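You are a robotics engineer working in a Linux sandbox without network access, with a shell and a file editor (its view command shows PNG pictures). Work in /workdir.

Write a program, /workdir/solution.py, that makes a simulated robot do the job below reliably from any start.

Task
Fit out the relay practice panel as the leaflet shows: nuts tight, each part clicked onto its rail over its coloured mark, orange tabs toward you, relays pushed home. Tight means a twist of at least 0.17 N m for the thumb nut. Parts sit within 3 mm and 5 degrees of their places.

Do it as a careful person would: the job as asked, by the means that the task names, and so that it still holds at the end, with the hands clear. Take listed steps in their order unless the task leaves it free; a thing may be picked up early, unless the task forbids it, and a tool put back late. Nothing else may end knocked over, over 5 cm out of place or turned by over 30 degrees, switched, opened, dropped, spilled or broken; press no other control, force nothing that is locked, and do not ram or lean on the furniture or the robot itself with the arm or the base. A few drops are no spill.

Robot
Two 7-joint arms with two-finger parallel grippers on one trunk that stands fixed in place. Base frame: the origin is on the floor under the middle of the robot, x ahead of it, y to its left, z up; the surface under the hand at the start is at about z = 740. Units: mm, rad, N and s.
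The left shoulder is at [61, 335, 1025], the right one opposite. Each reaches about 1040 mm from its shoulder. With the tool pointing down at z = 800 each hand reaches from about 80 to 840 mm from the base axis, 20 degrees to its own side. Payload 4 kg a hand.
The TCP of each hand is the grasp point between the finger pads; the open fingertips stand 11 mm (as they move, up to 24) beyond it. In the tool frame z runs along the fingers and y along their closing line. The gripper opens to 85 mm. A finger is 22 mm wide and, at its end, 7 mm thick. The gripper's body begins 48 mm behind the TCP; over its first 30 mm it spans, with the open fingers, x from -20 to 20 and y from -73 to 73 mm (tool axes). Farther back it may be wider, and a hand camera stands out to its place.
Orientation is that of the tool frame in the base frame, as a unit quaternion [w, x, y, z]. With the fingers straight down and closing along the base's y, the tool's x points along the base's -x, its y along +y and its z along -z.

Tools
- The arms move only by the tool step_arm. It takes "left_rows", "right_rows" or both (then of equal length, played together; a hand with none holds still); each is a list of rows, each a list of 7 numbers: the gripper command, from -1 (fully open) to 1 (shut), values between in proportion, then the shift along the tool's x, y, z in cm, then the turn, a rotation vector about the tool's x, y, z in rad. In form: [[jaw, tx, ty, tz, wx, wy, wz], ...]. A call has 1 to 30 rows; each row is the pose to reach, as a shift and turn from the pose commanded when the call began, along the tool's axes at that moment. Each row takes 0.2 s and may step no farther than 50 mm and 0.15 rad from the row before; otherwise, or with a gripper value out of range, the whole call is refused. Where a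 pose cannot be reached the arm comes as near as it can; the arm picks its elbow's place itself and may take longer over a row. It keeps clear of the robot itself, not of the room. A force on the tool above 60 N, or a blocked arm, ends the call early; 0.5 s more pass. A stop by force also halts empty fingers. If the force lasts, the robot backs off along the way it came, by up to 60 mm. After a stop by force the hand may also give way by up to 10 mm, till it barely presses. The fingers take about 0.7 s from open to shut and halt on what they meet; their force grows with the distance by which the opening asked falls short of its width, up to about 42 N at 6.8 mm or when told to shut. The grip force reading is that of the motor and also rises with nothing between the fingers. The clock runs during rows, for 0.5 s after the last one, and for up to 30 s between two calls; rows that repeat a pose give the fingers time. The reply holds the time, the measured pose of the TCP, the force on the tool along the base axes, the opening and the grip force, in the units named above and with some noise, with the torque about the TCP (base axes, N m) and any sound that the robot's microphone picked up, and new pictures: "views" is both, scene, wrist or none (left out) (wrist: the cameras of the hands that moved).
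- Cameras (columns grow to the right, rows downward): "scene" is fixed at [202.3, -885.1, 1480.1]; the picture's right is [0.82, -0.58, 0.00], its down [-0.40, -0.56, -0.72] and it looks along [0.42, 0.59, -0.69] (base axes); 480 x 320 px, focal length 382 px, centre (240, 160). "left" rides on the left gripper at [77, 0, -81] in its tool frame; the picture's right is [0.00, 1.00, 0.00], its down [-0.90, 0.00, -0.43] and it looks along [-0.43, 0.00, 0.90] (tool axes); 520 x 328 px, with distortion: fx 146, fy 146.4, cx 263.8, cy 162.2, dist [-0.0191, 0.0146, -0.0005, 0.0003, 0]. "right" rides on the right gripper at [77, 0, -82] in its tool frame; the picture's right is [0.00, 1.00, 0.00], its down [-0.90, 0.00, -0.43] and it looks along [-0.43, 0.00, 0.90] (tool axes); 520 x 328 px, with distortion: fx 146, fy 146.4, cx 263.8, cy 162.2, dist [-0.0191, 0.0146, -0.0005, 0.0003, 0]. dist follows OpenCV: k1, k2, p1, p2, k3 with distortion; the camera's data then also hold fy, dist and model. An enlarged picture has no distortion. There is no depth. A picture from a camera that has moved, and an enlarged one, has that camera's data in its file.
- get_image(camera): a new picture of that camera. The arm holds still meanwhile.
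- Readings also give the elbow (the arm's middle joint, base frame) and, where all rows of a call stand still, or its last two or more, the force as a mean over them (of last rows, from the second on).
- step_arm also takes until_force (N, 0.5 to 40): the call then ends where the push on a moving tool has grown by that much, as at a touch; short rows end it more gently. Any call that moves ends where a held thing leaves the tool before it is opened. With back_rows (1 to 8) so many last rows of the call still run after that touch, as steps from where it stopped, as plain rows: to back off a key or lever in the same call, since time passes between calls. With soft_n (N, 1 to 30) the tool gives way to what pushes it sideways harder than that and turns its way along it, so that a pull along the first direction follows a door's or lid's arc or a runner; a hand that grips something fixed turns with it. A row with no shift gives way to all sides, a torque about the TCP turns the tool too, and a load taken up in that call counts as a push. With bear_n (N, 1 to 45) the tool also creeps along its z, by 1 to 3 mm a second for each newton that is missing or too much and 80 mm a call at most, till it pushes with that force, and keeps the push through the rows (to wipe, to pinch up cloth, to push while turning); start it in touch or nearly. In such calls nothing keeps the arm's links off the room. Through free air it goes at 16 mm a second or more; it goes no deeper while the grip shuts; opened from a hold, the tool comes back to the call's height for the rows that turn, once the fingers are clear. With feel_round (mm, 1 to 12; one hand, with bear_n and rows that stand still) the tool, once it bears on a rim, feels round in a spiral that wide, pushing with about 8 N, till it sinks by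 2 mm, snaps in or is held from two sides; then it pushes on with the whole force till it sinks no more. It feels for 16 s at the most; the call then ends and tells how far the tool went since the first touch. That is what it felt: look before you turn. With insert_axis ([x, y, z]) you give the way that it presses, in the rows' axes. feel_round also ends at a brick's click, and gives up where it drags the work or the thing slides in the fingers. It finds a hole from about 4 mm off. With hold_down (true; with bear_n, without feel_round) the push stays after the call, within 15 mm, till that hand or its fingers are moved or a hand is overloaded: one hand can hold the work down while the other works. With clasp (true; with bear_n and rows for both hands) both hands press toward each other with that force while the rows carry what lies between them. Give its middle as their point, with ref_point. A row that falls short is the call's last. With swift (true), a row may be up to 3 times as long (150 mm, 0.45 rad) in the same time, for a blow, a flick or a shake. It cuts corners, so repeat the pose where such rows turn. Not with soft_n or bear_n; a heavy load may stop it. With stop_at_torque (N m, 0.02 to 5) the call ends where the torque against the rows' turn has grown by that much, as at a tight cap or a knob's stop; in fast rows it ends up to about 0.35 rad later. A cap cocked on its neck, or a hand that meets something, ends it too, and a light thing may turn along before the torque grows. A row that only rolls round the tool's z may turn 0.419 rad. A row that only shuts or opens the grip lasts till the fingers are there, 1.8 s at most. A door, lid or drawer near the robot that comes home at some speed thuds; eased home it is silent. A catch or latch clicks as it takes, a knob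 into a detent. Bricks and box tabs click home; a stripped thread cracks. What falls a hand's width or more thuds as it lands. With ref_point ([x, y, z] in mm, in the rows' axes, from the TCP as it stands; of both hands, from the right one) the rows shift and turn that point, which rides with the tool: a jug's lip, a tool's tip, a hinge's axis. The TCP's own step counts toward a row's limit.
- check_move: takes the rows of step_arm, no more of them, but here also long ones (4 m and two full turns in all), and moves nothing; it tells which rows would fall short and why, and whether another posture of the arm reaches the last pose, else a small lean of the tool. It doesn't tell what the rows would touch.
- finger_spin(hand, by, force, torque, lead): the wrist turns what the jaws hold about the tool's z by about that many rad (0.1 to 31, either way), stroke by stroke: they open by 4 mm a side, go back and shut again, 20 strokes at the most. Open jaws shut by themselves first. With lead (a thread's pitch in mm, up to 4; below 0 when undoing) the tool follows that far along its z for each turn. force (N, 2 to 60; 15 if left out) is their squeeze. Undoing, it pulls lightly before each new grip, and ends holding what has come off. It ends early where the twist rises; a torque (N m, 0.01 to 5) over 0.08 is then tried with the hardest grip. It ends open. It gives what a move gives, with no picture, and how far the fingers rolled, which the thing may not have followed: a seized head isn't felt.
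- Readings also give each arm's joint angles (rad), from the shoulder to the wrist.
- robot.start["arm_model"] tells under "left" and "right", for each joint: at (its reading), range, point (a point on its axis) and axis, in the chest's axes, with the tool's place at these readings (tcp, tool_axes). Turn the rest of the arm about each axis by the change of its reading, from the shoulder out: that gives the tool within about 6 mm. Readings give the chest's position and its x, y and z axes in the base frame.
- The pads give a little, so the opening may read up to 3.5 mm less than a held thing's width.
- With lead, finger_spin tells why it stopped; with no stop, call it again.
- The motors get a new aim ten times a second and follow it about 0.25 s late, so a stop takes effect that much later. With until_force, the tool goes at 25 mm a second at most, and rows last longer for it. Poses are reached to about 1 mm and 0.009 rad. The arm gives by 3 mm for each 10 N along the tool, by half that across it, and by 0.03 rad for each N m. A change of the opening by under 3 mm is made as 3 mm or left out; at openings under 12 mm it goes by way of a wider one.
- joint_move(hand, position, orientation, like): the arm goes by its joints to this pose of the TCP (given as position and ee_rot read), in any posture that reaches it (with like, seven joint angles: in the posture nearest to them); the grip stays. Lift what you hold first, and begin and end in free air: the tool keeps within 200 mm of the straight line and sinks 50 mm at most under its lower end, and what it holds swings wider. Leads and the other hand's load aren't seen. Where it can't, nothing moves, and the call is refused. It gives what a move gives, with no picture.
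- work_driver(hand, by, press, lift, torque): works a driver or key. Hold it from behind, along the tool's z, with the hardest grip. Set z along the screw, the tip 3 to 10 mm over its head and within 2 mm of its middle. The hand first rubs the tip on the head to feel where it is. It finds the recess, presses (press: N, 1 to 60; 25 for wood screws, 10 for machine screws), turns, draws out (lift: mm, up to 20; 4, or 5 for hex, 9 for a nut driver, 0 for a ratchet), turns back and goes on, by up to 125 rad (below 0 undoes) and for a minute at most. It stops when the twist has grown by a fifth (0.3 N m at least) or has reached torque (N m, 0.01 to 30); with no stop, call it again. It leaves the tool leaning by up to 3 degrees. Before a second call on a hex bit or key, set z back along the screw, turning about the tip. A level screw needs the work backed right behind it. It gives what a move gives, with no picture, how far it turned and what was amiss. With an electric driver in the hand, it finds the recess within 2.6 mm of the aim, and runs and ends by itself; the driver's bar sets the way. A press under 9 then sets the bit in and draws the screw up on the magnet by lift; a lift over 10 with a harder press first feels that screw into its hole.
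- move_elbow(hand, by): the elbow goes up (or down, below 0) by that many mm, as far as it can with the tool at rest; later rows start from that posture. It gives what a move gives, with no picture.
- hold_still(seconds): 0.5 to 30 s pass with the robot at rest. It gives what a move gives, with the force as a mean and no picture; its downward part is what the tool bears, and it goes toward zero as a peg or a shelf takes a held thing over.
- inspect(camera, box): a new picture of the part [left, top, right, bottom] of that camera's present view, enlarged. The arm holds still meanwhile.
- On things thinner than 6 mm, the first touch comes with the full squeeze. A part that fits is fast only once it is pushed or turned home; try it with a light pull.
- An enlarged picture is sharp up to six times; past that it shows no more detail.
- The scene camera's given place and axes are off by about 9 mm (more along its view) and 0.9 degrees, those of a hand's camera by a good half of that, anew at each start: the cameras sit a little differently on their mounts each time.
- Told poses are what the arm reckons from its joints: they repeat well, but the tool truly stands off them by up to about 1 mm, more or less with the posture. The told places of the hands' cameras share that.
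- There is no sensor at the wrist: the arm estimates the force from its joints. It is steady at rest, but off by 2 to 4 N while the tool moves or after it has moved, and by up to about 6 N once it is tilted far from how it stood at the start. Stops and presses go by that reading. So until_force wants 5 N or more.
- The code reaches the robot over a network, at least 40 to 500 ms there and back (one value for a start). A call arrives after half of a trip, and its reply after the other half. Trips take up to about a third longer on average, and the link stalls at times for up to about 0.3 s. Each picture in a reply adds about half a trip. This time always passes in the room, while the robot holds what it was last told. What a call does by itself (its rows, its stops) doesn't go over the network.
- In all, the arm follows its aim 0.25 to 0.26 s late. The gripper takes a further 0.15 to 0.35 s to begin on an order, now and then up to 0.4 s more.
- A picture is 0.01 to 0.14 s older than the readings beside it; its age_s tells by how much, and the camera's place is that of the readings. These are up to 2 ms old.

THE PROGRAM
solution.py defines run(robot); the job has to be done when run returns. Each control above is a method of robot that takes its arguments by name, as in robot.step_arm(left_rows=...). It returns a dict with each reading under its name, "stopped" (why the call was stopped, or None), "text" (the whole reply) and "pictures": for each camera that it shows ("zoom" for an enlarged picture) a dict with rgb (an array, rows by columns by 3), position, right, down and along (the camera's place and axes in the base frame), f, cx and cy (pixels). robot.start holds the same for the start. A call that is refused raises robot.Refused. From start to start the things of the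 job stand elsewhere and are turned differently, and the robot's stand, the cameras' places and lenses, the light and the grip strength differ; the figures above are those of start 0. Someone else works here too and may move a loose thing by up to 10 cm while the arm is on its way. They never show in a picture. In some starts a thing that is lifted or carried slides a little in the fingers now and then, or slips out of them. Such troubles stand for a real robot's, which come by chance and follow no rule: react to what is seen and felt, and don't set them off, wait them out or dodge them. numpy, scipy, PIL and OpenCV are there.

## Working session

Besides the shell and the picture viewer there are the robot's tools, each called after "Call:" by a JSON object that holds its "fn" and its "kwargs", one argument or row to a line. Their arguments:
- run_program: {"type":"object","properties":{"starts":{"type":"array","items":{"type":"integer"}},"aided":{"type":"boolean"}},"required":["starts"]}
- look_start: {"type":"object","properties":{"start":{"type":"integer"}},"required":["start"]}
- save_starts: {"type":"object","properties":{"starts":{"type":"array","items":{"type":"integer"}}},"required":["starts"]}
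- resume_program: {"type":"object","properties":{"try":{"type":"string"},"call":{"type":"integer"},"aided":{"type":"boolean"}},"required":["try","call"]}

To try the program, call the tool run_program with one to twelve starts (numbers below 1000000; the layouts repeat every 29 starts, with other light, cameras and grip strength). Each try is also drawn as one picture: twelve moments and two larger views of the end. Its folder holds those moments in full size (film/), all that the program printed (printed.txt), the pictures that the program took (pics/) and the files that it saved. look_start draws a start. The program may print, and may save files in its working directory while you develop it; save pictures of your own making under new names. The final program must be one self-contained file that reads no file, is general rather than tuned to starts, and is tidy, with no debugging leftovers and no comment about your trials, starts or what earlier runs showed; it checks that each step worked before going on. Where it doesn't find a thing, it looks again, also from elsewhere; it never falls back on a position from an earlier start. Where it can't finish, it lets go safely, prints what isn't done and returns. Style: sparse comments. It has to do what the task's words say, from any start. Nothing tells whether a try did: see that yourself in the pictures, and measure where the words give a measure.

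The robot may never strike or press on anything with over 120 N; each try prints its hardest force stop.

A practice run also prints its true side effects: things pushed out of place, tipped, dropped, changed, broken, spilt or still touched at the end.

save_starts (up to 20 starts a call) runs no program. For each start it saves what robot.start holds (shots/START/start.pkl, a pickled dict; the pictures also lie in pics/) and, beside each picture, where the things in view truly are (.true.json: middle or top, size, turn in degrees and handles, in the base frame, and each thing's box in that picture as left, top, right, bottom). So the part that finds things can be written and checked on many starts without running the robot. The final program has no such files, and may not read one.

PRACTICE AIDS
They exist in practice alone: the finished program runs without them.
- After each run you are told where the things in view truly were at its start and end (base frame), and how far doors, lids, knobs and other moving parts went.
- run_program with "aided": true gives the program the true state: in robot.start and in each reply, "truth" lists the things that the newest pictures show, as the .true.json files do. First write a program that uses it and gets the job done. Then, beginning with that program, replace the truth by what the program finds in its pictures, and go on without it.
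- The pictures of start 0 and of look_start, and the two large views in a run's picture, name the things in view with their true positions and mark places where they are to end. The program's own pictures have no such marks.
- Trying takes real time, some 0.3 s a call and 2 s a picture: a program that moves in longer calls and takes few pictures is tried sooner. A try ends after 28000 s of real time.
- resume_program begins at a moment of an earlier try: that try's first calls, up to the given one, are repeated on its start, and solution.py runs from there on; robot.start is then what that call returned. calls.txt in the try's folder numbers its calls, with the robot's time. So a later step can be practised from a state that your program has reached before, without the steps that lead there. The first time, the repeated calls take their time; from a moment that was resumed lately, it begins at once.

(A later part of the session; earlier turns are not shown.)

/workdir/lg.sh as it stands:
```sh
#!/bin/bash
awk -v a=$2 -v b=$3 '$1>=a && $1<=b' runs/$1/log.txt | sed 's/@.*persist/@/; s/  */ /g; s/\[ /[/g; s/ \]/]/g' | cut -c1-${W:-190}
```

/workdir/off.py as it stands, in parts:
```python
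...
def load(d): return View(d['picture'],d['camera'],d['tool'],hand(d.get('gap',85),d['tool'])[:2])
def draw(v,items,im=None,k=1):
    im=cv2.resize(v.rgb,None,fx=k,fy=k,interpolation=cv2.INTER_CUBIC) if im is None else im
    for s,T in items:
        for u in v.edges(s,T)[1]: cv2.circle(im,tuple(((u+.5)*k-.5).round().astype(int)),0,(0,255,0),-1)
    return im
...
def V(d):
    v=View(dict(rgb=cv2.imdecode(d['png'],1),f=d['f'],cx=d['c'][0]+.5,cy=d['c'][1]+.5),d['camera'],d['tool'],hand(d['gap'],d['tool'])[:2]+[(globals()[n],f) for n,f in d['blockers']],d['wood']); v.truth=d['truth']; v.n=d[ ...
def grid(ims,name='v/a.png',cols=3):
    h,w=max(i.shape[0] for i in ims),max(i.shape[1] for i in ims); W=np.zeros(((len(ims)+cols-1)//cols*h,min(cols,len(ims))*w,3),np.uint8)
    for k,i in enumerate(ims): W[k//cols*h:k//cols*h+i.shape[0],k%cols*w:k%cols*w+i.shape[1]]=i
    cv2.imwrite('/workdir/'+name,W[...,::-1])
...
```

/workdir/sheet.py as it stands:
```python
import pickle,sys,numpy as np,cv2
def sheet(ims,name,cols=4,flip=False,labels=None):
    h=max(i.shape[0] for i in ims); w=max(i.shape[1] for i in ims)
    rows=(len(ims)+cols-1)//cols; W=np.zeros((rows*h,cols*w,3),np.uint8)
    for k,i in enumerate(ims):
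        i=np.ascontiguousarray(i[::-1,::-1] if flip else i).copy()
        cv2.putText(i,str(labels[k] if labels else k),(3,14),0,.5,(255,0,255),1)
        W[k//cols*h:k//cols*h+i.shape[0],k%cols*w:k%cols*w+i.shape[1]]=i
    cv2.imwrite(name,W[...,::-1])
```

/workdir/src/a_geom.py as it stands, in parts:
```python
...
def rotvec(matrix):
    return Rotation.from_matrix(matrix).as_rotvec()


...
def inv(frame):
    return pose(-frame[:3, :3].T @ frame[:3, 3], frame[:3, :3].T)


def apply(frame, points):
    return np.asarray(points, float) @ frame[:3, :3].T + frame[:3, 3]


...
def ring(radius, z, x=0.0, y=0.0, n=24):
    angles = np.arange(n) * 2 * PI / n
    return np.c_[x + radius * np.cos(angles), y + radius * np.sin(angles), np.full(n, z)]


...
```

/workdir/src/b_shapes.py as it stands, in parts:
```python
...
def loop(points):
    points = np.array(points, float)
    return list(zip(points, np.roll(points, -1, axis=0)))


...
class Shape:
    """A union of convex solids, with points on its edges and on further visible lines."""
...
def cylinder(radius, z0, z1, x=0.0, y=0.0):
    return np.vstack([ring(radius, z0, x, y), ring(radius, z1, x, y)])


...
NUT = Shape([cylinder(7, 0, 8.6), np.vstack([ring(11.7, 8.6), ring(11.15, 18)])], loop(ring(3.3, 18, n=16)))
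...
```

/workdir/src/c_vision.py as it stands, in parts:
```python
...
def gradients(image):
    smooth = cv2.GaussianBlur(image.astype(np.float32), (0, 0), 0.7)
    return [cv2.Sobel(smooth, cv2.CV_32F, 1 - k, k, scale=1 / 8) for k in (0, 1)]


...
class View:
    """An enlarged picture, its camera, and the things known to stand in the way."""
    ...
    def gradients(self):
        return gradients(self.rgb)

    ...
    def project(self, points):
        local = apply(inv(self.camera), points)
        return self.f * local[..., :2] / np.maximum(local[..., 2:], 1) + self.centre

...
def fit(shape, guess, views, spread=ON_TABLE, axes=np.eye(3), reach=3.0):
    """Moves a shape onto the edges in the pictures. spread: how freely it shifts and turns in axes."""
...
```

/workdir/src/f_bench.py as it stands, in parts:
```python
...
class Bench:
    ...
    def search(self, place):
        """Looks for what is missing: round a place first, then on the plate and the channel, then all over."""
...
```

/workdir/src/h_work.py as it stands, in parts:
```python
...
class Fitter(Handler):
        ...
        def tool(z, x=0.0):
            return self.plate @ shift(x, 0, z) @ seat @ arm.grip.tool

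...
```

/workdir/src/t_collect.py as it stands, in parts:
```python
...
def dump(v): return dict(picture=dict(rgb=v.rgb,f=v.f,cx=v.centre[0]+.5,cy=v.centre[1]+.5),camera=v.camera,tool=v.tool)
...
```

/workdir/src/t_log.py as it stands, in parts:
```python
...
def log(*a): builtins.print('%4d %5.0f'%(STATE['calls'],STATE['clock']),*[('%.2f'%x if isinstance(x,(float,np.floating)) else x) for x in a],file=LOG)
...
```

View /workdir/v/a.png

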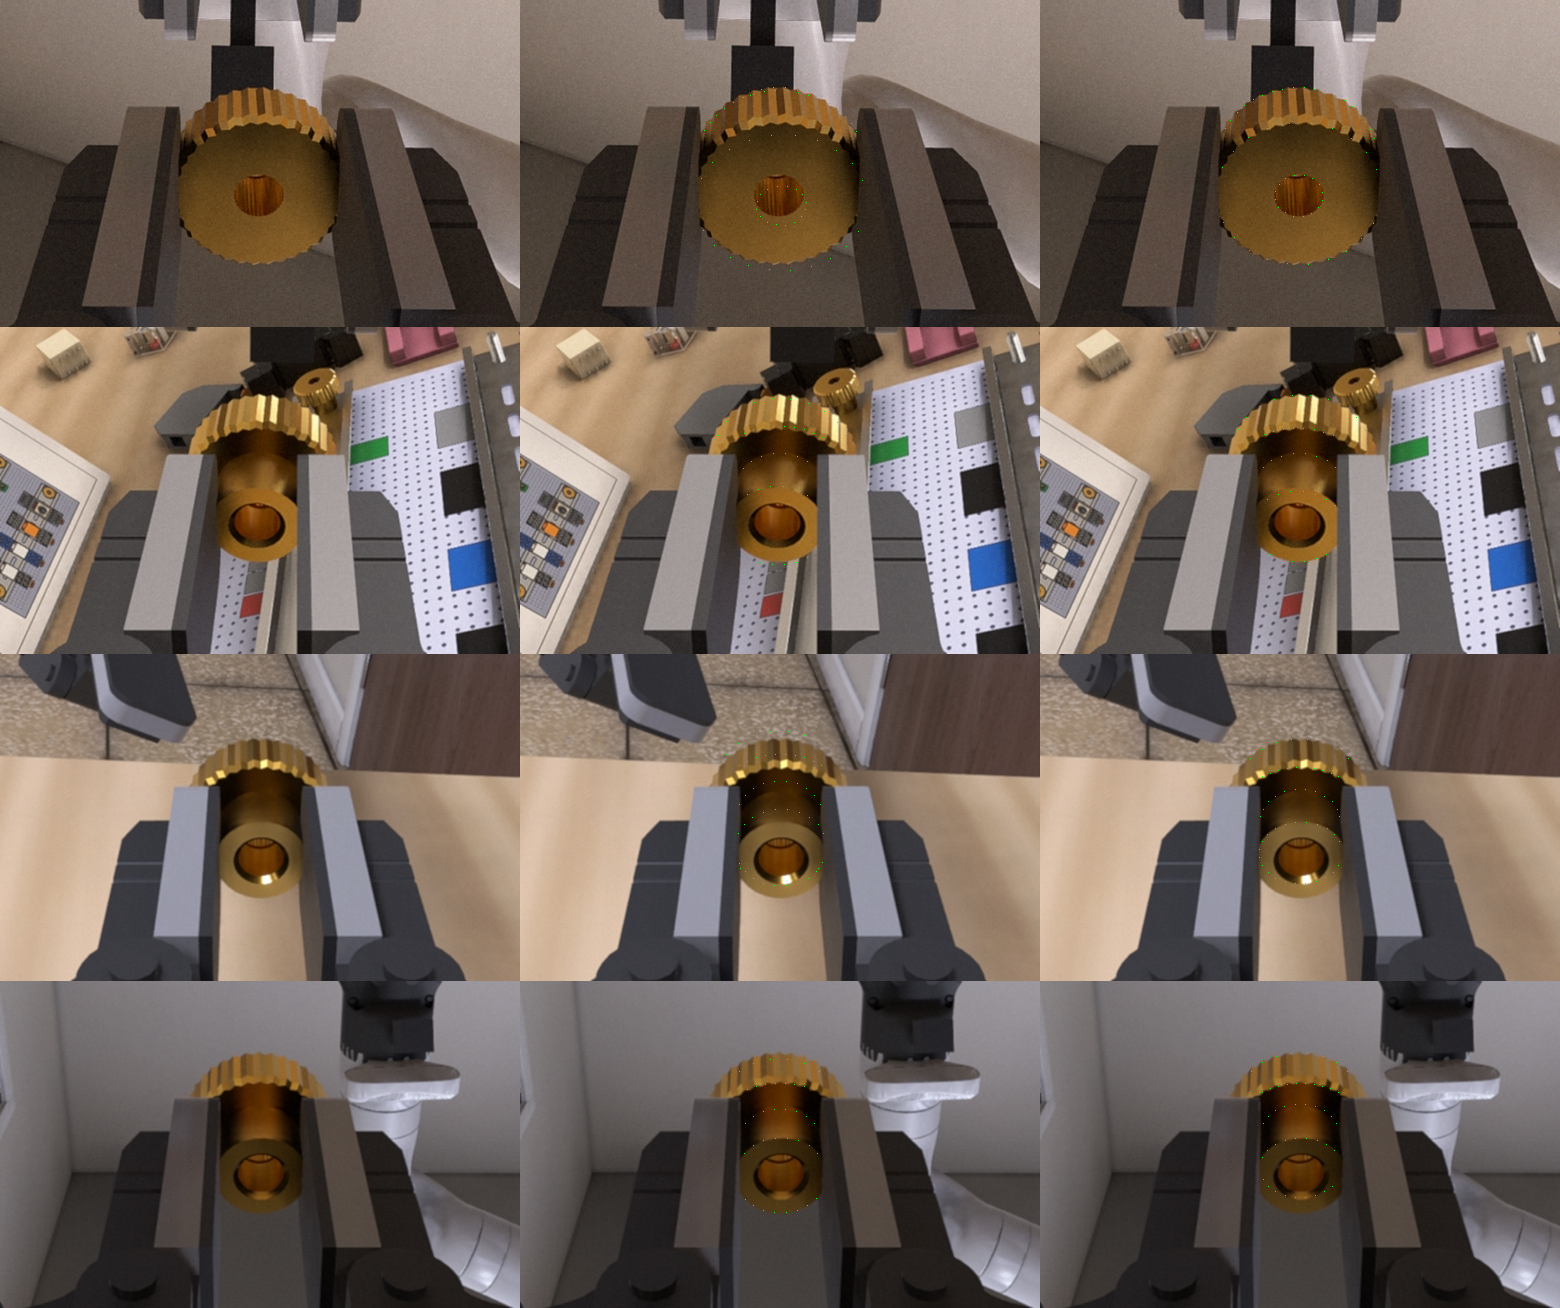

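```bash
cd /workdir; export OMP_NUM_THREADS=1; cat > j4.py <<'E'
from off import *
D=[]
for r in (29,32,33,34,35,36,39,49):
    R=[]
    for n in sorted(glob.glob(f'runs/024_start{r}/data*.pkl'))[:4]:
        f=open(n,'rb')
        while True:
            try: t,d=pickle.load(f)
            except EOFError: break
            if t=='identify' and d['name']=='thumb nut' or t=='held' and d['shape']=='NUT': D.append((r,t,d))
pickle.dump([x for x in D if x[1]=='identify' or (inv(x[2]['views'][0]['tool'])@x[2]['frame'])[2,2]>0 ][:200],open('runs/nuts_a.pkl','wb'))
pickle.dump([x for x in D if x[1]=='held' and (inv(x[2]['views'][0]['tool'])@x[2]['frame'])[2,2]<0 ][::2],open('runs/nuts_b.pkl','wb'))
ims=[]
for r,t,d in D:
    if t=='identify' and (d['frame'][2,2]<.5 or len(ims)<2):
        print(r,d['views'][0]['n'],d['frame'][2])
        for x in d['views']:
            v=V(x); c=v.project(apply(d['frame'],NUT.middle)).astype(int); im=draw(v,[(NUT,d['frame'])],k=4)
            ims.append(im[max(0,c[1]*4-160):c[1]*4+160,max(0,c[0]*4-160):c[0]*4+160])
grid(ims,cols=4)
E
python3 j4.py; ls -la runs/nuts*
```

```text
29 78 [  0.  -0.   1. 740.]
32 418 [  0.   0.  -1. 758.]
49 495 [  0.   0.  -1. 758.]
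-rw-r--r-- 1 agent agent 26366421 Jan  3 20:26 runs/nuts_a.pkl
-rw-r--r-- 1 agent agent 15967725 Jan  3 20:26 runs/nuts_b.pkl
```

View /workdir/v/a.png

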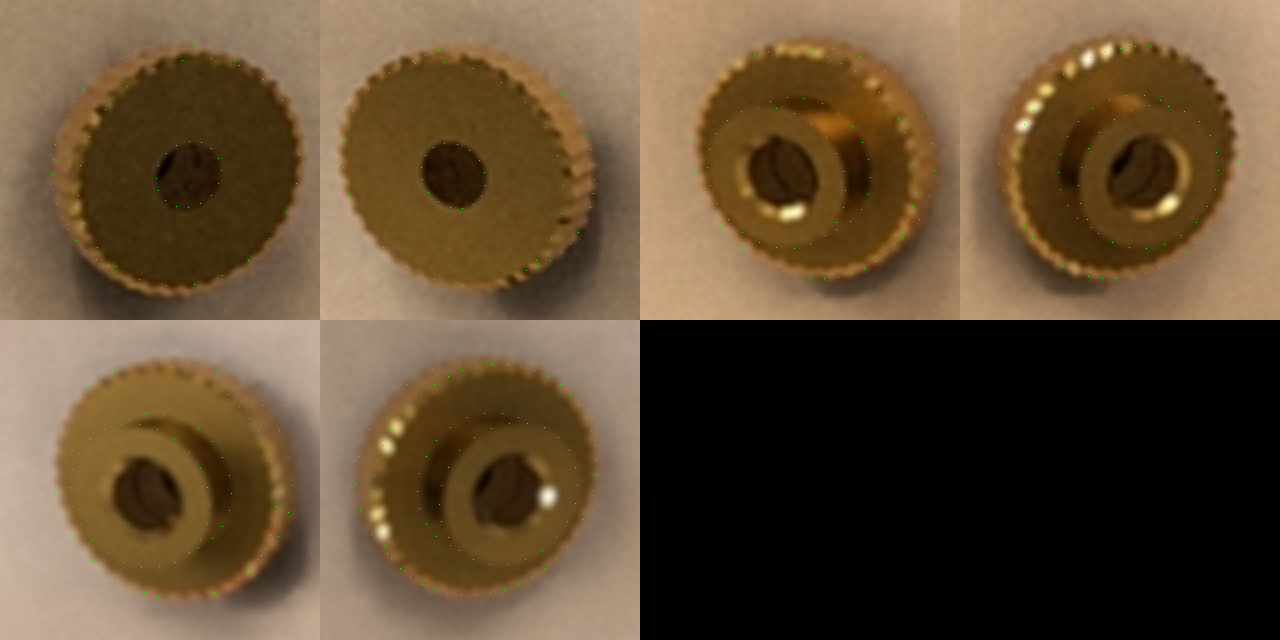

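```bash
cd /workdir; export OMP_NUM_THREADS=1; cat > j5.py <<'E'
from off import *
D=pickle.load(open('runs/nuts_a.pkl','rb'))+pickle.load(open('runs/nuts_b.pkl','rb'))
View.gradients=functools.lru_cache(200)(View.gradients.__wrapped__)
G=collections.defaultdict(list)
for r,t,d in D:
    vs=[V(x) for x in d['views']]
    if t=='identify': G['up' if d['frame'][2,2]>.5 else 'over'].append((d['frame'],vs,r))
    else: G['neck' if (inv(vs[0].tool)@d['frame'])[2,2]>0 else 'head'].append((d['guess'] if vs[0].n in(478,537) else d['frame'],vs,r,d['guess']))
print({k:len(v) for k,v in G.items()})
G['up']=G['up'][::4]; G['head']=G['head'][::4]; NECK=G['neck']; G['neck']=G['neck'][::3]
def make(p):
    rn,hn,ro,ri,c,rc,hc=p
    return Shape([cylinder(rn,0,hn+c),np.vstack([ring(ri,hn),ring(ro,hn+c),ring(ro,18-c),ring(ri,18)])],loop(ring(3.3,18,n=16))+loop(ring(rc,0,n=16)))
def ev(s):
    out={}
    for k,g in G.items():
        out[k]=np.mean([fit(s,x[0],x[1],*(((20,20,.01,1e-4,1e-4,1e-4),) if k in('up','over') else ((20,20,20,1e-4,.2,1e-4),x[1][0].tool[:3,:3])),reach=1.5)[1] for x in g])
    return out
if __name__=='__main__':
    print(ev(NUT))
    p=np.array([7,8,11.7,11.15,.7,4.3,1]); best=sum(ev(make(p)).values()); print(p,best)
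    for st in (.5,.25):
        for i in range(6):
            for sg in (1,-1):
                while True:
                    q=p.copy(); q[i]+=sg*st
                    if q[4]<.2: break
                    e=ev(make(q))
                    if sum(e.values())>best+.003: p,best=q,sum(e.values()); print(p,{k:round(v,2) for k,v in e.items()},flush=True)
                    else: break
E
timeout 560 python3 j5.py
```

```text
{'up': 38, 'over': 2, 'neck': 35, 'head': 67}
{'up': np.float64(0.6098328596444742), 'over': np.float64(0.35459996431964325), 'neck': np.float64(0.6035937819559626), 'head': np.float64(0.682578612410155)}
[ 7.    8.   11.7  11.15  0.7   4.3   1.  ] 2.3834049156992725
[ 7.    8.5  11.7  11.15  0.7   4.3   1.  ] {'up': np.float64(0.59), 'over': np.float64(0.53), 'neck': np.float64(0.7), 'head': np.float64(0.61)}
[ 7.    9.   11.7  11.15  0.7   4.3   1.  ] {'up': np.float64(0.59), 'over': np.float64(0.55), 'neck': np.float64(0.71), 'head': np.float64(0.6)}
[ 7.    9.   11.2  11.15  0.7   4.3   1.  ] {'up': np.float64(0.56), 'over': np.float64(0.51), 'neck': np.float64(0.79), 'head': np.float64(0.62)}
[ 6.75  9.   11.2  11.15  0.7   4.3   1.  ] {'up': np.float64(0.56), 'over': np.float64(0.52), 'neck': np.float64(0.78), 'head': np.float64(0.65)}
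[ 6.75  8.75 11.2  11.15  0.7   4.3   1.  ] {'up': np.float64(0.57), 'over': np.float64(0.54), 'neck': np.float64(0.79), 'head': np.float64(0.66)}
[ 6.75  8.5  11.2  11.15  0.7   4.3   1.  ] {'up': np.float64(0.59), 'over': np.float64(0.54), 'neck': np.float64(0.79), 'head': np.float64(0.67)}
[ 6.75  8.25 11.2  11.15  0.7   4.3   1.  ] {'up': np.float64(0.6), 'over': np.float64(0.54), 'neck': np.float64(0.79), 'head': np.float64(0.68)}
[ 6.75  8.25 11.2  11.4   0.7   4.3   1.  ] {'up': np.float64(0.63), 'over': np.float64(0.51), 'neck': np.float64(0.8), 'head': np.float64(0.68)}
[ 6.75  8.25 11.2  11.4   0.7   4.05  1.  ] {'up': np.float64(0.63), 'over': np.float64(0.52), 'neck': np.float64(0.8), 'head': np.float64(0.68)}
```

```bash
cd /workdir; export OMP_NUM_THREADS=1; cat > j6.py <<'E'
from j5 import *
head=[(d['guess'],V(d['views'][0])) for r,t,d in D if t=='held' and r not in(32,49) and (inv(d['views'][0]['tool'])@d['frame'])[2,2]<0][::2]
first={430,458,486,514,542,570,598,626,478,507,533,563}
neck=[(x[3],x[1][0]) for x in NECK if x[1][0].n in first]
def off(s,g,v):
    x=g
    for reach in (2.5,1.5,.8): x,sc=fit(s,x,[v],(20,20,20,1e-4,.2,1e-4),v.tool[:3,:3],reach)
    return np.r_[v.tool[:3,:3].T@(apply(x,s.middle)-apply(g,s.middle)),57.3*(v.tool[:3,:3].T@rotvec(x[:3,:3]@g[:3,:3].T))[1],sc]
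def mk(rn,h,r0,r1,rc): return Shape([cylinder(rn,0,h),np.vstack([ring(r0,h),ring(r1,18)])],loop(ring(3.3,18,n=16))+loop(ring(rc,0,n=16)))
for name,s in [('old',NUT)]+[(p,mk(*p)) for p in [(7,8.6,11.7,11.15,4.2),(6.8,8.4,11.35,11.35,4.1),(7,8.4,11.35,11.35,4.3),(7,8,11.3,11.3,4.4),(7,8.6,11.5,11.3,4.4),(7,9,11.5,11.5,4.4)]]+[(p,make(p)) for p in [(7,8,11.7,11.15,.7,4.4,1),(7,8,11.5,11.3,.7,4.4,1)]]:
    print(name)
    for g in (head,neck):
        e=np.array([off(s,*x) for x in g]); print('    ',len(e),np.median(e,0),e.std(0))
E
timeout 560 python3 j6.py
```

```text
{'up': 38, 'over': 2, 'neck': 35, 'head': 67}
old
     21 [-0.22 -0.01  0.13 -0.25  0.68] [0.31 0.1  0.36 0.33 0.07]
     12 [-1.   -0.05  2.37  6.02  0.63] [2.78 0.18 4.27 1.91 0.07]
(7, 8.6, 11.7, 11.15, 4.2)
     21 [-0.22 -0.01  0.13 -0.25  0.68] [0.31 0.1  0.36 0.33 0.07]
     12 [-0.53 -0.18  1.52  3.21  0.68] [2.47 0.17 3.66 3.02 0.08]
(6.8, 8.4, 11.35, 11.35, 4.1)
     21 [-0.04 -0.02  0.16  0.78  0.7 ] [0.31 0.11 0.31 0.35 0.09]
     12 [ 0.3  -0.1   0.18  1.48  0.76] [1.63 0.12 1.99 2.02 0.11]
(7, 8.4, 11.35, 11.35, 4.3)
     21 [-0.43 -0.01  0.56  0.26  0.68] [0.37 0.11 0.43 0.35 0.08]
     12 [-0.77 -0.2   1.9   2.29  0.76] [1.54 0.18 2.57 2.57 0.1 ]
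(7, 8, 11.3, 11.3, 4.4)
     21 [-0.4  -0.    0.52  0.14  0.69] [0.35 0.11 0.4  0.35 0.09]
     12 [-0.65 -0.13  1.87  3.41  0.74] [1.87 0.2  2.8  2.85 0.13]
(7, 8.6, 11.5, 11.3, 4.4)
     21 [-0.4  -0.01  0.42  0.17  0.67] [0.39 0.11 0.48 0.29 0.08]
     12 [-1.28 -0.18  2.67  3.44  0.75] [1.92 0.19 2.68 2.2  0.11]
(7, 9, 11.5, 11.5, 4.4)
     21 [-0.22  0.01  0.47  1.68  0.62] [0.82 0.14 0.86 0.98 0.07]
     12 [-1.91 -0.24  3.43  2.28  0.75] [2.09 0.22 3.28 2.03 0.1 ]
(7, 8, 11.7, 11.15, 0.7, 4.4, 1)
     21 [-0.06 -0.02 -0.05 -0.52  0.6 ] [0.28 0.11 0.31 0.74 0.05]
     12 [-1.08 -0.13  2.31  2.77  0.73] [2.38 0.17 3.74 2.59 0.09]
(7, 8, 11.5, 11.3, 0.7, 4.4, 1)
     21 [-0.4  -0.01  0.51  0.14  0.71] [0.36 0.12 0.41 0.38 0.09]
     12 [-0.8  -0.18  2.08  3.44  0.79] [2.18 0.2  3.4  3.17 0.16]
```

```bash
cd /workdir; W=200 ./lg.sh 024_start37 1108 1140; echo; W=230 ./lg.sh 024_start33 935 975; echo;  W=230 ./lg.sh 024_start33 1020 1095; echo; W=230 ./lg.sh 024_start36 1040 1200
```

```text
1112 2405 > step_arm None ['heard: snap']
1113 2406 push True 5.6:7 5.4:13 4.3:20 3.4:26 2.8:30 0.5:35 0.5:1 side [-4.2 3.7] [-0.6 0. 0.5 0.2 0.1 0.1]
1117 2409 SEATED [0.5 -0.8 0. -0. 0. 0.2] 0.70
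1117 2409 ===== timer real 5086 cpu 221
1119 2414 pick timer [336.3 -439.5 750.7] right y[0 1 0] z[-1. 0. 0.] w28 cost 3.00 room 30.00
1128 2431 take [-0.5 0.9 0.1 -0.1 0.1 -0.1] gap 28.10 F [0.3 0.6 -0.6]
1130 2434 > step_arm stopped in row 5 (right hand): the held thing left the tool; the commanded pose is now the measured one []
1130 2434 TROUBLE the right arm stopped: stopped in row 5 (right hand): the held thing left the tool; the commanded pose is now the measured one @ advance fetch pick glide move
1131 2435 > hold_still None ['heard: thud, thud']
1139 2454 stock: missing ['timer']

 938 2509 held [0.1 -0. 0. 0. 0. -0.] 0.62
 942 2516 held [0.4 -0.1 0. 0. -0. -0.] 0.61
 945 2523 touch [-1.3 -0.3 6.7 0.1 0.3 0.] F [0.6 -2. 1.9]
 956 2540 push False 6.7:7 6.7:13 6.7:19 6.7:24 6.7:29 6.6:35 6.4:40 6.3:46 6.2:48 5.8:50 5.9:2 side [-3.3 -7.1] [-1.8 0.6 5.9 0.5 1.5 -0.1]
 959 2542 held [-0.4 0. 0. 0. -0. -0.] 0.67
 962 2549 touch [0.5 0.2 4.4 -0.2 0.2 0.1] F [0.3 -0.8 -0.9]
 970 2561 > step_arm None ['heard: snap']
 971 2563 push True 3.9:6 3.8:10 3.8:16 3.6:21 3.5:26 3.4:32 3.2:38 -2.7:34 -2.7:-0 side [-0.5 -6.2] [0.1 0.5 -2.7 0.7 1.4 -0.1]
 975 2567 SEATED [-1.7 -0.4 -0. -0. 0. 0.1] 0.64
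 975 2567 ===== clear relay real 5224 cpu 179

1023 2671 SEATED [-0.1 -0.6 0. -0. 0. 0.1] 0.69
1023 2671 ===== amber relay real 5468 cpu 188
1025 2679 pick amber relay [658.1 125.1 750.5] left y[0 1 0] z[-1. 0. 0.] w27 cost 3.00 room 17.01
1032 2693 take [-0. 0.1 0.4 -0.2 -0.1 -0.2] gap 28.10 F [1.6 0.3 1.1]
1035 2696 held [0.7 -0.1 -2. 0. 9.7 0.] 0.73
1035 2696 SHIFTED False
1035 2696 hand_over [633.1 79.7 915.4] y[0 1 0] z[0.2 0. -1.] w27 4.00
1037 2701 held [-0.7 -0.5 2.1 -0. -7.9 -0.] 0.78
1037 2701 SHIFTED False
1037 2701 hand_over [423.1 -69.6 843.3] y[0 1 0] z[0. 0. -1.] w27 3.00
1040 2714 held [-0. -0. -0. 0. 0. -0.] 0.69
1042 2721 held [-0. 0. -0. -0. 0. 0.] 0.62
1047 2730 take [0.3 -0.1 -0.2 -0.2 -0.1 0.3] gap 28.10 F [1.1 -1.5 2.4]
1050 2734 held [-0.1 0.5 -0.8 -0. -2.5 -0.] 0.64
1051 2734 seat right y[0 1 0] z[-0. -0. -1.] w27
1056 2755 held [0. 0. 0. -0. -0. 0.] 0.74
1060 2761 held [-0. -0. 0. -0. -0. 0.] 0.68
1063 2768 touch [0.4 0.1 7.6 -0. -0.3 -0.] F [0.8 -0.5 -0.3]
1066 2769 held [0.1 0. 0. -0. -0. 0.] 0.69
1069 2776 touch [-0.2 -0.3 5. -0.2 0.2 -0.2] F [0.9 -0.9 2.6]
1079 2792 push False 5.1:9 5.1:15 5.1:22 5.1:28 5.0:34 4.8:40 4.7:44 4.5:49 4.4:51 4.4:1 side [-4.2 -4.3] [-1.6 0.5 4.4 1. 1.5 0.9]
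1082 2794 held [0.1 0.1 -1.2 -0. -2.3 -0.] 0.75
1085 2800 touch [0.4 0.1 9.6 -0.1 0. 0.1] F [0.2 -1.5 2.3]
1088 2802 held [-0. -0. 0. -0. -0. -0.] 0.74
1091 2808 touch [-0.1 0.7 6.8 0.1 0.2 0.] F [1.4 -1.6 2.3]

1040 2494 take [0.1 0.7 -0. 0. -0.2 -0.] gap 28.10 F [-0.3 1.5 0.6]
1043 2497 held [-1.2 0.3 0. -0. 0. 0.] 0.67
1043 2497 hand_over [470.9 -168. 844.5] y[0 1 0] z[0. 0. -1.] w26 3.00
1045 2504 held [0.1 -0. 0. 0. -0. 0.] 0.68
1047 2511 held [-0. 0. -0. 0. -0. 0.] 0.69
1052 2519 take [-0.2 0.1 -0. -0. 0.1 -0.1] gap 28.10 F [-0.2 0. -5.4]
1055 2522 held [-0.8 -0.4 -0. 0. 0. -0.] 0.64
1056 2522 seat left y[0 1 0] z[-0. 0. -1.] w26
1061 2539 held [-0.6 0.1 -0. 0. -0. -0.] 0.59
1065 2545 held [-0.2 0.1 0. 0. 0. -0.] 0.67
1068 2551 touch [-0. 0.4 5.3 -0.1 -0.1 -0.1] F [-2.5 1.7 0.4]
1081 2570 push False 5.1:5 5.1:11 5.1:16 5.1:22 4.9:26 4.8:31 4.7:37 4.6:40 4.4:45 2.6:45 0.2:45 -1.4:47 -1.4:-1 side [-5.4 3.7] [-1.2 -0.4 -1.4 -1.1 1.5 -0.3]
1082 2570 held [2.5 -0.9 -9. -0. 1.7 0.] 0.65
1082 2570 SHIFTED False
1086 2574 held [-0.4 -0.4 -6.8 -0. 0. 0.] 0.64
1086 2574 SHIFTED False
1087 2577 seat left y[0 1 0] z[-0. -0. -1.] w26
1090 2578 held [0. 0. 0. -0. 0. 0.] 0.65
1094 2584 held [0. 0.1 0. -0. 0. 0.] 0.67
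1097 2590 touch [-0.6 -0.9 5.5 0.1 0.2 -0.1] F [-1.1 0.5 -1.6]
1110 2609 push False 5.5:4 5.4:9 5.4:14 5.3:19 5.2:24 5.2:29 5.2:34 5.1:39 5.0:44 4.0:46 1.2:45 -8.5:39 -8.4:0 side [1.5 0.] [-1. -0.6 -8.4 -1.5 0.8 0.]
1111 2609 held [-1.6 0.3 -12.5 -0. 1.3 0.] 0.67
1111 2609 SHIFTED False
1114 2614 PRESS ON TOP
1118 2620 touch [0.2 -0.7 -12.6 0.2 -0. -0.1] [-1.8 1.6 -1.]
1130 2638 push False 42.2:5 42.1:10 42.1:16 42.0:21 42.0:26 42.0:31 41.9:36 41.9:41 41.9:44 41.9:48 41.9:50 42.4:1 side [-6.7 5.2] [5.1 -0. 42.4 -1.7 1.2 -0.]
1135 2646 stock: missing ['clear relay']
1137 2648 changes [11338, 1349, 4895, 8652, 4042, 202, 215, 215, 156]
1141 2653 tumbled clear relay [493.5 118.8 754.] -> None 5.2s
1145 2663 tumbled clear relay [627.1 55.9 823.] -> 0.62 [634.1 55.8 816.] [-0. 0. -1.] [-2.9 -7.5 -4.3 -4.2] 6.0s
1145 2663 pick clear relay [634.1 55.8 816.] left y[0 1 0] z[0. 0. 1.] w26 cost 12.00 room 17.22
1152 2681 take [0.4 0. -0.6 -0.1 0.1 -0.1] gap 28.10 F [-0.3 2.1 -0.6]
1155 2684 held [0.4 -0. 0. -0. -0. 0.] 0.62
1155 2684 GUISE CHANGED [-2.3 -2.6 -7.2 -10.]
1155 2684 SHIFTED False
1155 2684 seat left y[0 -1 0] z[-0. 0. -1.] w26
1158 2691 held [-0. -0.7 0. 0. -0. -0.] 0.40
1162 2697 held [-2.8 -0.3 3.8 -0. 2.8 -0.] 0.65
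1162 2697 GUISE CHANGED [-0.9 -1. -14.9 -15.9]
1162 2697 SHIFTED False
1163 2700 seat left y[0 1 0] z[0.1 -0. -1.] w26
1166 2707 held [1.4 -0.3 -0. 0. -0. -0.] 0.61
1170 2712 held [0.1 0. 0. 0. 0. -0.] 0.70
1173 2717 touch [-0.2 -0.5 6. 0. -0.1 -0.] F [-0.3 1.6 -0.1]
1181 2729 > step_arm None ['heard: snap']
1182 2731 push True 6.0:4 5.3:9 4.9:14 4.3:19 3.9:23 3.4:28 2.7:32 -0.1:34 -0.1:-2 side [-5.2 5.4] [-1.2 -1.1 -0.1 -1. 0.3 0.1]
1186 2736 SEATED [-1.9 -0.3 -0. -0. -0. 0.4] 0.64
1186 2736 ===== amber relay real 5757 cpu 230
1188 2739 pick amber relay [466.3 -288.9 750.5] right y[0 1 0] z[-1. 0. 0.] w27 cost 3.00 room 14.98
1197 2758 take [-0.1 -0. 0.4 -0.1 0.1 -0.] gap 28.10 F [-0.7 1.8 0.]
1200 2762 held [-0. 0.1 -0. -0. -0. 0.] 0.73
1200 2762 hand_over [472.8 -150.6 843.4] y[0 1 0] z[0. 0. -1.] w27 3.00
```

```bash
cd /workdir; cat > j7.py <<'E'
import re,sys,glob
for d in sys.argv[1:]:
    out=[];part=None
    for l in open(d+'/log.txt'):
        l=re.sub(r'\[ +','[',re.sub(' +',' ',l))
        if '=====' in l:
            part=l.split('===== ')[1].split(' real')[0].strip()
            if 'relay' in part or 'timer' in part: out.append('\n   '+part[:5]+':')
        elif part and 'base' in part and 'SEATED' in l: out.append('b'+re.search(r'\[(\S+ \S+)',l)[1].replace(' ',','))
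        elif part and ('relay' in part or 'timer' in part):
            if ' seat ' in l: m=re.search(r'seat (\w)\w+ y\[(.*?)\] z\[(\S+) (\S+)',l); out.append('%s%s%s'%(m[1],'Y' if m[2].startswith('0') else 'X','' if abs(float(m[3]))+abs(float(m[4]))<.15 else 't'))
            if 'touch' in l and ' F ' in l: out.append('t'+re.search(r'\[\S+ \S+ (\S+)',l)[1])
            if 'push' in l: out.append(('OK' if 'True' in l else 'NO')+str(max(int(x) for x in re.findall(r':(-?\d+)',l))))
            if 'SEATED' in l: out.append('S'+re.search(r'\[(\S+ \S+)',l)[1].replace(' ',','))
            if 'GUISE' in l: out.append('G')
    print(d[5:],' '.join(out).replace('\n   ','| '))
E
python3 j7.py runs/022_start* runs/024_start*
```

```text
022_start1 b0.3,0. b0.1,-0.1 b-0.1,-0.1 b0.1,0.1 | clear: lY t7.2 t4.2 OK30 S-0.3,-0.4 | clear: lY t6.3 OK36 S0.1,0.1 | amber: lY lY lY lY lY lY lY lY lY lY lY lY t7.5 lY t6.1 OK29 S1.4,-0.9 | timer: lY t6.2 OK32 S0.6,-0.1Traceback (most recent call last):
  File "/workdir/j7.py", line 11, in <module>
    if ' seat ' in l: m=re.search(r'seat (\w)\w+ y\[(.*?)\] z\[(\S+) (\S+)',l); out.append('%s%s%s'%(m[1],'Y' if m[2].startswith('0') else 'X','' if abs(float(m[3]))+abs(float(m[4]))<.15 else 't'))
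                                                                                                     ~^^^
TypeError: 'NoneType' object is not subscriptable
```

```bash
cd /workdir; sed -i "s/if ' seat ' in l:/if ' seat ' in l and 'TROUBLE' not in l:/" j7.py; python3 j7.py runs/022_start* runs/024_start*
```

```text
022_start1 b0.3,0. b0.1,-0.1 b-0.1,-0.1 b0.1,0.1 | clear: lY t7.2 t4.2 OK30 S-0.3,-0.4 | clear: lY t6.3 OK36 S0.1,0.1 | amber: lY lY lY lY lY lY lY lY lY lY lY lY t7.5 lY t6.1 OK29 S1.4,-0.9 | timer: lY t6.2 OK32 S0.6,-0.1
022_start12 b0.,-0.2 b0.,-0. b-0.,-0. b-0.,-0.1 | clear: rY t5.5 OK28 S-0.7,-0.2 | clear: lY lY lY t3.8 OK31 S-1.5,-0.3 | amber: rY t8. rY t5.4 OK25 S0.1,-0.9 | timer: lY t6.9 OK26 S1.3,-0.1
022_start13 
022_start14 b0.2,0.1 b0.1,-0.1 b-0.,-0.1 b0.,0. | clear: lY t7.3 lY t2.9 OK27 S-1.,-0.3 | clear: lY t7.4 t5. OK32 S0.5,-0.2 | amber: lY t5.8 OK30 S1.3,-0.7 | timer: lY t5.1 OK26 S0.6,0.1
022_start16 b-0.,-0.1 b-0.,-0.2 b-0.,-0.2 b-0.,-0.2 | clear: lY t5.9 OK31 S-0.1,-0.4 | clear: lY t5.9 OK23 S-0.4,-0.4 | amber: lYt t5.6 OK30 S-0.1,-0.7 | timer: lY t5.6 OK23 S0.4,-0.4
022_start17 b-0.1,-0.1 b0.,-0.1 b-0.1,-0.1 b-0.,0. | clear: lY t6.1 OK27 S-0.5,-0.5 | clear: rY t5. OK29 S-0.4,-0.4 | amber: lY t5.1 OK33 S0.8,-0.7 | timer: lY t6.3 OK22 S1.,-0.4
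022_start18 b0.,-0.1 b0.1,-0.1 b0.,-0.1 b0.1,0.1 | clear: rY t5.4 OK20 S-0.7,-0.2 | clear: rY t6.2 OK22 S-0.3,-0.5 | amber: lY t5.3 OK35 S1.6,-0.6 | timer: rY t5.7 OK28 S-0.4,-0.4
022_start2 b0.,-0.2 b-0.1,-0.2 b-0.,-0.1 b0.,-0.1 | clear: rY t5.1 OK25 S0.4,0.3 | clear: lY t6.5 OK34 S-0.5,-0.2 | amber: lY t6.5 OK28 S0.5,-0.3 | timer: lY t4. OK28 S-1.6,0.2
024_start29 b0.2,0.1 b-0.1,-0.1 b0.2,-0.1 b-0.1,-0. | clear: lY t5.9 OK33 S-1.,-0.3 | clear: lYt t4.7 OK26 S-0.3,-0.3 | amber: lY t6.4 OK27 S0.7,-0.3 | timer: lY t6. OK33 S0.2,0.
024_start32 b-0.1,-0.1 b0.,-0.1 b-0.1,-0.2 b0.3,-0. | clear: lY t6.6 OK24 S0.4,-0.4 | clear: lY t6.6 OK24 S0.3,-0.2 | amber: rY t5.5 OK32 S0.8,0.1 | timer: lY t5.7 OK22 S-0.5,-0.2
024_start33 b0.2,0.1 b0.1,-0.2 b0.,-0.1 b0.,-0.1 | clear: rY t6.7 NO50 t4.4 OK38 S-1.7,-0.4 | clear: lY t6.4 OK27 S-0.1,-0.6 | amber: rY t7.6 t5. NO51 t9.6 t6.8 OK36 S0.3,-0.7 | timer: lY t5.5 OK24 S0.2,0.1
024_start34 b-0.1,-0.1 b0.1,-0.1 b-0.1,-0.2 b-0.,-0.1 | clear: rY t4.5 OK24 S-0.8,-0.4 | clear: lY t6.9 OK25 S0.1,0. | amber: lY t5.3 OK32 S1.5,-0.7 | timer: lY t4.9 OK26 S-1.8,-0.3
024_start35 b-0.1,-0.2 b0.,-0.1 b-0.1,-0.2 b0.,-0.2 | clear: lY lY t5.2 OK28 S-0.,-0.7 | clear: lY t7.3 t5.1 NO46 lY t0.6 OK30 S0.9,-0.3 | amber: rY t5.2 OK24 S0.,-0.6 | timer: lYt t5.8 OK34 S-0.8,-0.7
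024_start36 b-0.1,-0.2 b-0.1,-0.1 b-0.1,-0.2 b-0.,0. | clear: G lY t7.2 t5.1 OK24 S1.,-0.2 | clear: lY t5.3 NO47 lY t5.5 NO46 NO50 G lY G lY t6. OK34 S-1.9,-0.3 | amber: lY lY t6.9 OK19 S0.5,-0.6 | timer: lY lY t5.8 OK19 S0.8,0.2
024_start37 b-0.3,-0.1 b-0.1,-0.1 b-0.2,-0.1 b0.1,-0.1 | clear: lY t5.4 OK28 S-0.8,-0.4 | clear: lY t4.3 OK24 S0.2,-0.6 | amber: lY t5.6 OK35 S0.5,-0.8 | timer:
024_start38 
024_start39 b0.1,-0.2 b-0.,-0.1 b-0.2,-0.1 b0.1,-0. | clear: rY t5.3 OK24 S-0.9,-0.6 | clear: lY t5.2 OK33 S0.3,-0.3 | amber: rY t6.2 OK36 S0.,0.5 | timer: lY t6.6 OK29 S0.8,-0.
024_start49 
```

```bash
cd /workdir; W=150 ./lg.sh 024_start33 208 245; echo; W=150 ./lg.sh 024_start35 395 440; echo;  W=150 ./lg.sh 024_start36 60 215 | grep -v "identify.*0\.[5-9]"; echo; for r in runs/022_start* runs/024_start*; do awk -v r=$r '/ pick |hand_over \[/{last=$0} /TROUBLE.*(left the tool|slipped)/{print r; print last; print substr($0,1,60); f=1} f&&/identify|tumbled/{print; } /stock: missing/{f=0}' $r/log.txt | sed 's/  */ /g' | cut -c1-100; done
```

```text
 208 407 SEATED [0.2 0. -0. -0. 0. -0.] 0.61
 208 407 ===== thumb nut real 701 cpu 75
 210 410 pick thumb nut [424.9 542.5 749.] left y[1 0 0] z[0. 0. -1.] w23 cost 1.60 room 23.33
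 218 431 TROUBLE the fingers did not shut on the part as they should @ advance fetch pick take
 218 431 take [0.6 0. 0.4 -0.1 -0.1 -0.2] gap 0.00 F [-0.5 1.1 -0.4]
 231 458 identify [520. 574.] 4 -> thumb nut 0.52 [517.2 573.9 749.] [0.] 1.3s
 231 458 stock: missing []
 231 458 pick thumb nut [294.2 491.8 749.] left y[-1 0 0] z[0. 0. -1.] w23 cost 1.60 room 30.00
 238 474 take [0.7 -0.1 -0.6 -0.1 0.2 0.3] gap 22.30 F [-0.4 1.3 -1.3]
 241 478 held [-0.4 -0.1 0.9 0. -1.2 -0.] 0.69
 241 478 seat left y[-1 0 0] z[-0. -0. -1.] w23
 244 482 held [0.1 0. -0. 0. 0. -0.] 0.60

 395 1163 ===== thumb nut real 2272 cpu 92
 397 1165 pick thumb nut [795.9 83.1 749.] right y[0 -1 0] z[0.4 0.2 -0.9] w23 cost 9.99 room 29.97
 404 1178 take [-0.5 -0.9 -0. -0. 0.1 0.1] gap 23.00 F [1.4 1. -0.6]
 407 1181 held [0. -0.4 -1.6 -0. -11.3 -0.] 0.86
 407 1181 SHIFTED False
 407 1181 hand_over [517.9 72.6 857.] y[1 0 0] z[0. 0.2 1.] w14 7.60
 409 1188 held [4.1 0.1 -3.4 -0. 5.7 -0.] 0.79
 409 1188 SHIFTED False
 409 1188 set_aside
 412 1202 touch [8.8 -0.2 -11.1 -0.2 0.4 -0.] [0.8 0.6 -0.3]
 424 1223 identify [516. 64.] 4 -> thumb nut 0.57 [516.3 64.1 749.] [0.] 1.5s
 424 1223 stock: missing []
 424 1223 pick thumb nut [516.3 64.1 749.] right y[1 0 0] z[0. 0. -1.] w23 cost 1.60 room 13.64
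 432 1241 take [-0. 0.1 -0.1 -0.2 -0.1 -0.1] gap 23.70 F [-0.6 0. 0.1]
 435 1244 held [-0.2 -0.3 0. -0. -0. -0.] 0.69
 435 1244 seat right y[1 0 0] z[-0. -0. -1.] w23
 438 1251 held [-0. -0. 0. -0. -0. 0.] 0.62

 61 76 mount [-0.4 1.3 -6.2] [584.2 78.1 760.] 97.58 0.30
 77 104 mount [-4.9 -3.6 5.6] [584.4 77.6 760.] 97.44 0.34
 77 104 identify [540. -190.] 1 -> channel 0.40 [546. -191. 745.5] [0.] 0.3s
 77 104 identify [530. 338.] 1 -> None 0.3s
 77 104 identify [538. 370.] 1 -> None 0.3s
 93 141 identify [684. 464.] 7 -> earth bar 0.45 [676.9 462.5 747.9] [0.] 2.8s
 110 174 identify [396. -92.] 9 -> narrow black base 0.45 [397.9 -82.2 751.2] [1. -4.] 3.1s
 118 190 identify [436. -166.] 13 -> clear relay 0.47 [420.1 -169.9 750.3] [4.6 -0.1 -3.9 -4.6] 5.1s
 146 249 stock: missing ['circuit breaker']
 148 255 ===== rail real 462 cpu 66
 153 263 stock: missing ['circuit breaker']
 156 270 changes []
 203 319 stock: missing []
 203 319 stock: missing []
 203 319 pick rail [539.6 296.8 759.8] left y[0 1 0] z[0. 0. -1.] w35 cost 0.80 room 11.00
 210 339 take [-0.6 0.2 0.2 -0. -0. -0.2] gap 34.80 F [-1.2 0.3 -0.3]
 213 342 held [-0.5 -0.3 -0. 0. -0. -0.1] 0.65
 213 342 seat left y[0 1 0] z[-0. 0. -1.] w35

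runs/022_start1
 267 614 TROUBLE the left arm stopped: stopped in row 5 (left hand): the held thing left the tool; t
 267 614 TROUBLE the left arm stopped: stopped in row 5 (l
 280 634 identify [442. 340.] 4 -> thumb nut 0.31 [441.8 338.6 749. ] [0.] 3.7s
runs/022_start1
1155 2538 hand_over [ 486.8 -231.9 913.5] y[0 1 0] z[ 0. 0. -1.] w28 3.00
1156 2540 TROUBLE the right arm stopped: stopped in row 5 (
1169 2560 identify [ 532. -310.] 13 -> timer 0.64 [ 526.6 -300.6 750.6] [ 3.4 -2.2 -1.9 -2.4] 6.4s
runs/022_start12
 964 2630 hand_over [ 422.8 -220.5 843.4] y[0 1 0] z[ 0. 0. -1.] w26 3.00
 979 2670 TROUBLE the right arm stopped: stopped in row 11 
 993 2703 identify [ 622. -154.] 13 -> clear relay 0.53 [ 623.6 -145.4 753.3] [-1.2 -1.8 -2.9 -2.9] 
runs/022_start13
 150 271 pick rail [582. 313.8 759.7] left y[0 1 0] z[ 0. 0. -1.] w35 cost 0.80 room 11.00
 162 301 TROUBLE the left arm stopped: stopped in row 18 (
 174 315 identify [626. 196.] 13 -> None 9.3s
 178 328 identify [600. 158.] 13 -> None 9.7s
runs/024_start32
 407 1070 TROUBLE the left arm stopped: stopped in row 4 (left hand): the held thing left the tool; 
 407 1070 TROUBLE the left arm stopped: stopped in row 4 (l
 420 1088 identify [308. 282.] 4 -> thumb nut 0.31 [308.4 280.3 749. ] [0.] 2.1s
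 420 1088 tumbled thumb nut [308. 282. 758.] -> None 1.9s
runs/024_start32
1084 2263 pick grey base [ 388.4 -468.9 754.4] right y[-1 0 0] z[ 0. 0. -1.] w29 cost 1.50 room 30.0
1096 2282 TROUBLE the right arm stopped: stopped in row 12 
1108 2294 identify [ 428. -198.] 12 -> grey base 0.45 [ 426.1 -202.4 754.6] [ 0.9 -4. ] 6.5s
runs/024_start32
1310 2626 hand_over [ 423.2 -193.6 913.3] y[0 1 0] z[ 0. 0. -1.] w28 3.00
1311 2628 TROUBLE the right arm stopped: stopped in row 5 (
1323 2640 identify [ 732. -280.] 13 -> timer 0.58 [ 733.3 -281.1 750.6] [ 1.2 -3.1 -0.5 -0.2] 4.2s
runs/024_start36
 964 2342 hand_over [ 466. -110.5 842.4] y[0 1 0] z[ 0. 0. -1.] w26 3.08
 965 2345 TROUBLE the right arm stopped: stopped in row 5 (
 977 2359 identify [ 454. -158.] 13 -> clear relay 0.45 [ 443.2 -165.5 753.3] [-1.1 -1.3 -4.1 -4.3] 
runs/024_start37
 708 1728 TROUBLE the right arm stopped: stopped in row 5 (right hand): the held thing left the tool
 708 1728 TROUBLE the right arm stopped: stopped in row 5 (
 720 1742 identify [ 312. -290.] 2 -> blue block 0.54 [ 315.6 -294.6 746. ] [0.] 1.0s
runs/024_start37
 908 2045 TROUBLE the left arm stopped: stopped in row 5 (left hand): the held thing left the tool; 
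 908 2045 TROUBLE the left arm stopped: stopped in row 5 (l
 923 2066 identify [ 384. -220.] 12 -> grey base 0.40 [ 388. -215.6 754.6] [-0.2 -2.1] 7.9s
 923 2066 tumbled grey base [ 384. -220. 758.] -> 0.41 [ 387.9 -215.6 755.7] [ 1. -0. -0.] [-0. -2.1
runs/024_start37
1130 2434 TROUBLE the right arm stopped: stopped in row 5 (right hand): the held thing left the tool
1130 2434 TROUBLE the right arm stopped: stopped in row 5 (
runs/024_start49
 564 1390 hand_over [ 516. -105. 930.] y[1 0 0] z[ 0. 0. -1.] w23 5.02
 566 1400 TROUBLE the right arm stopped: stopped in row 13 
```

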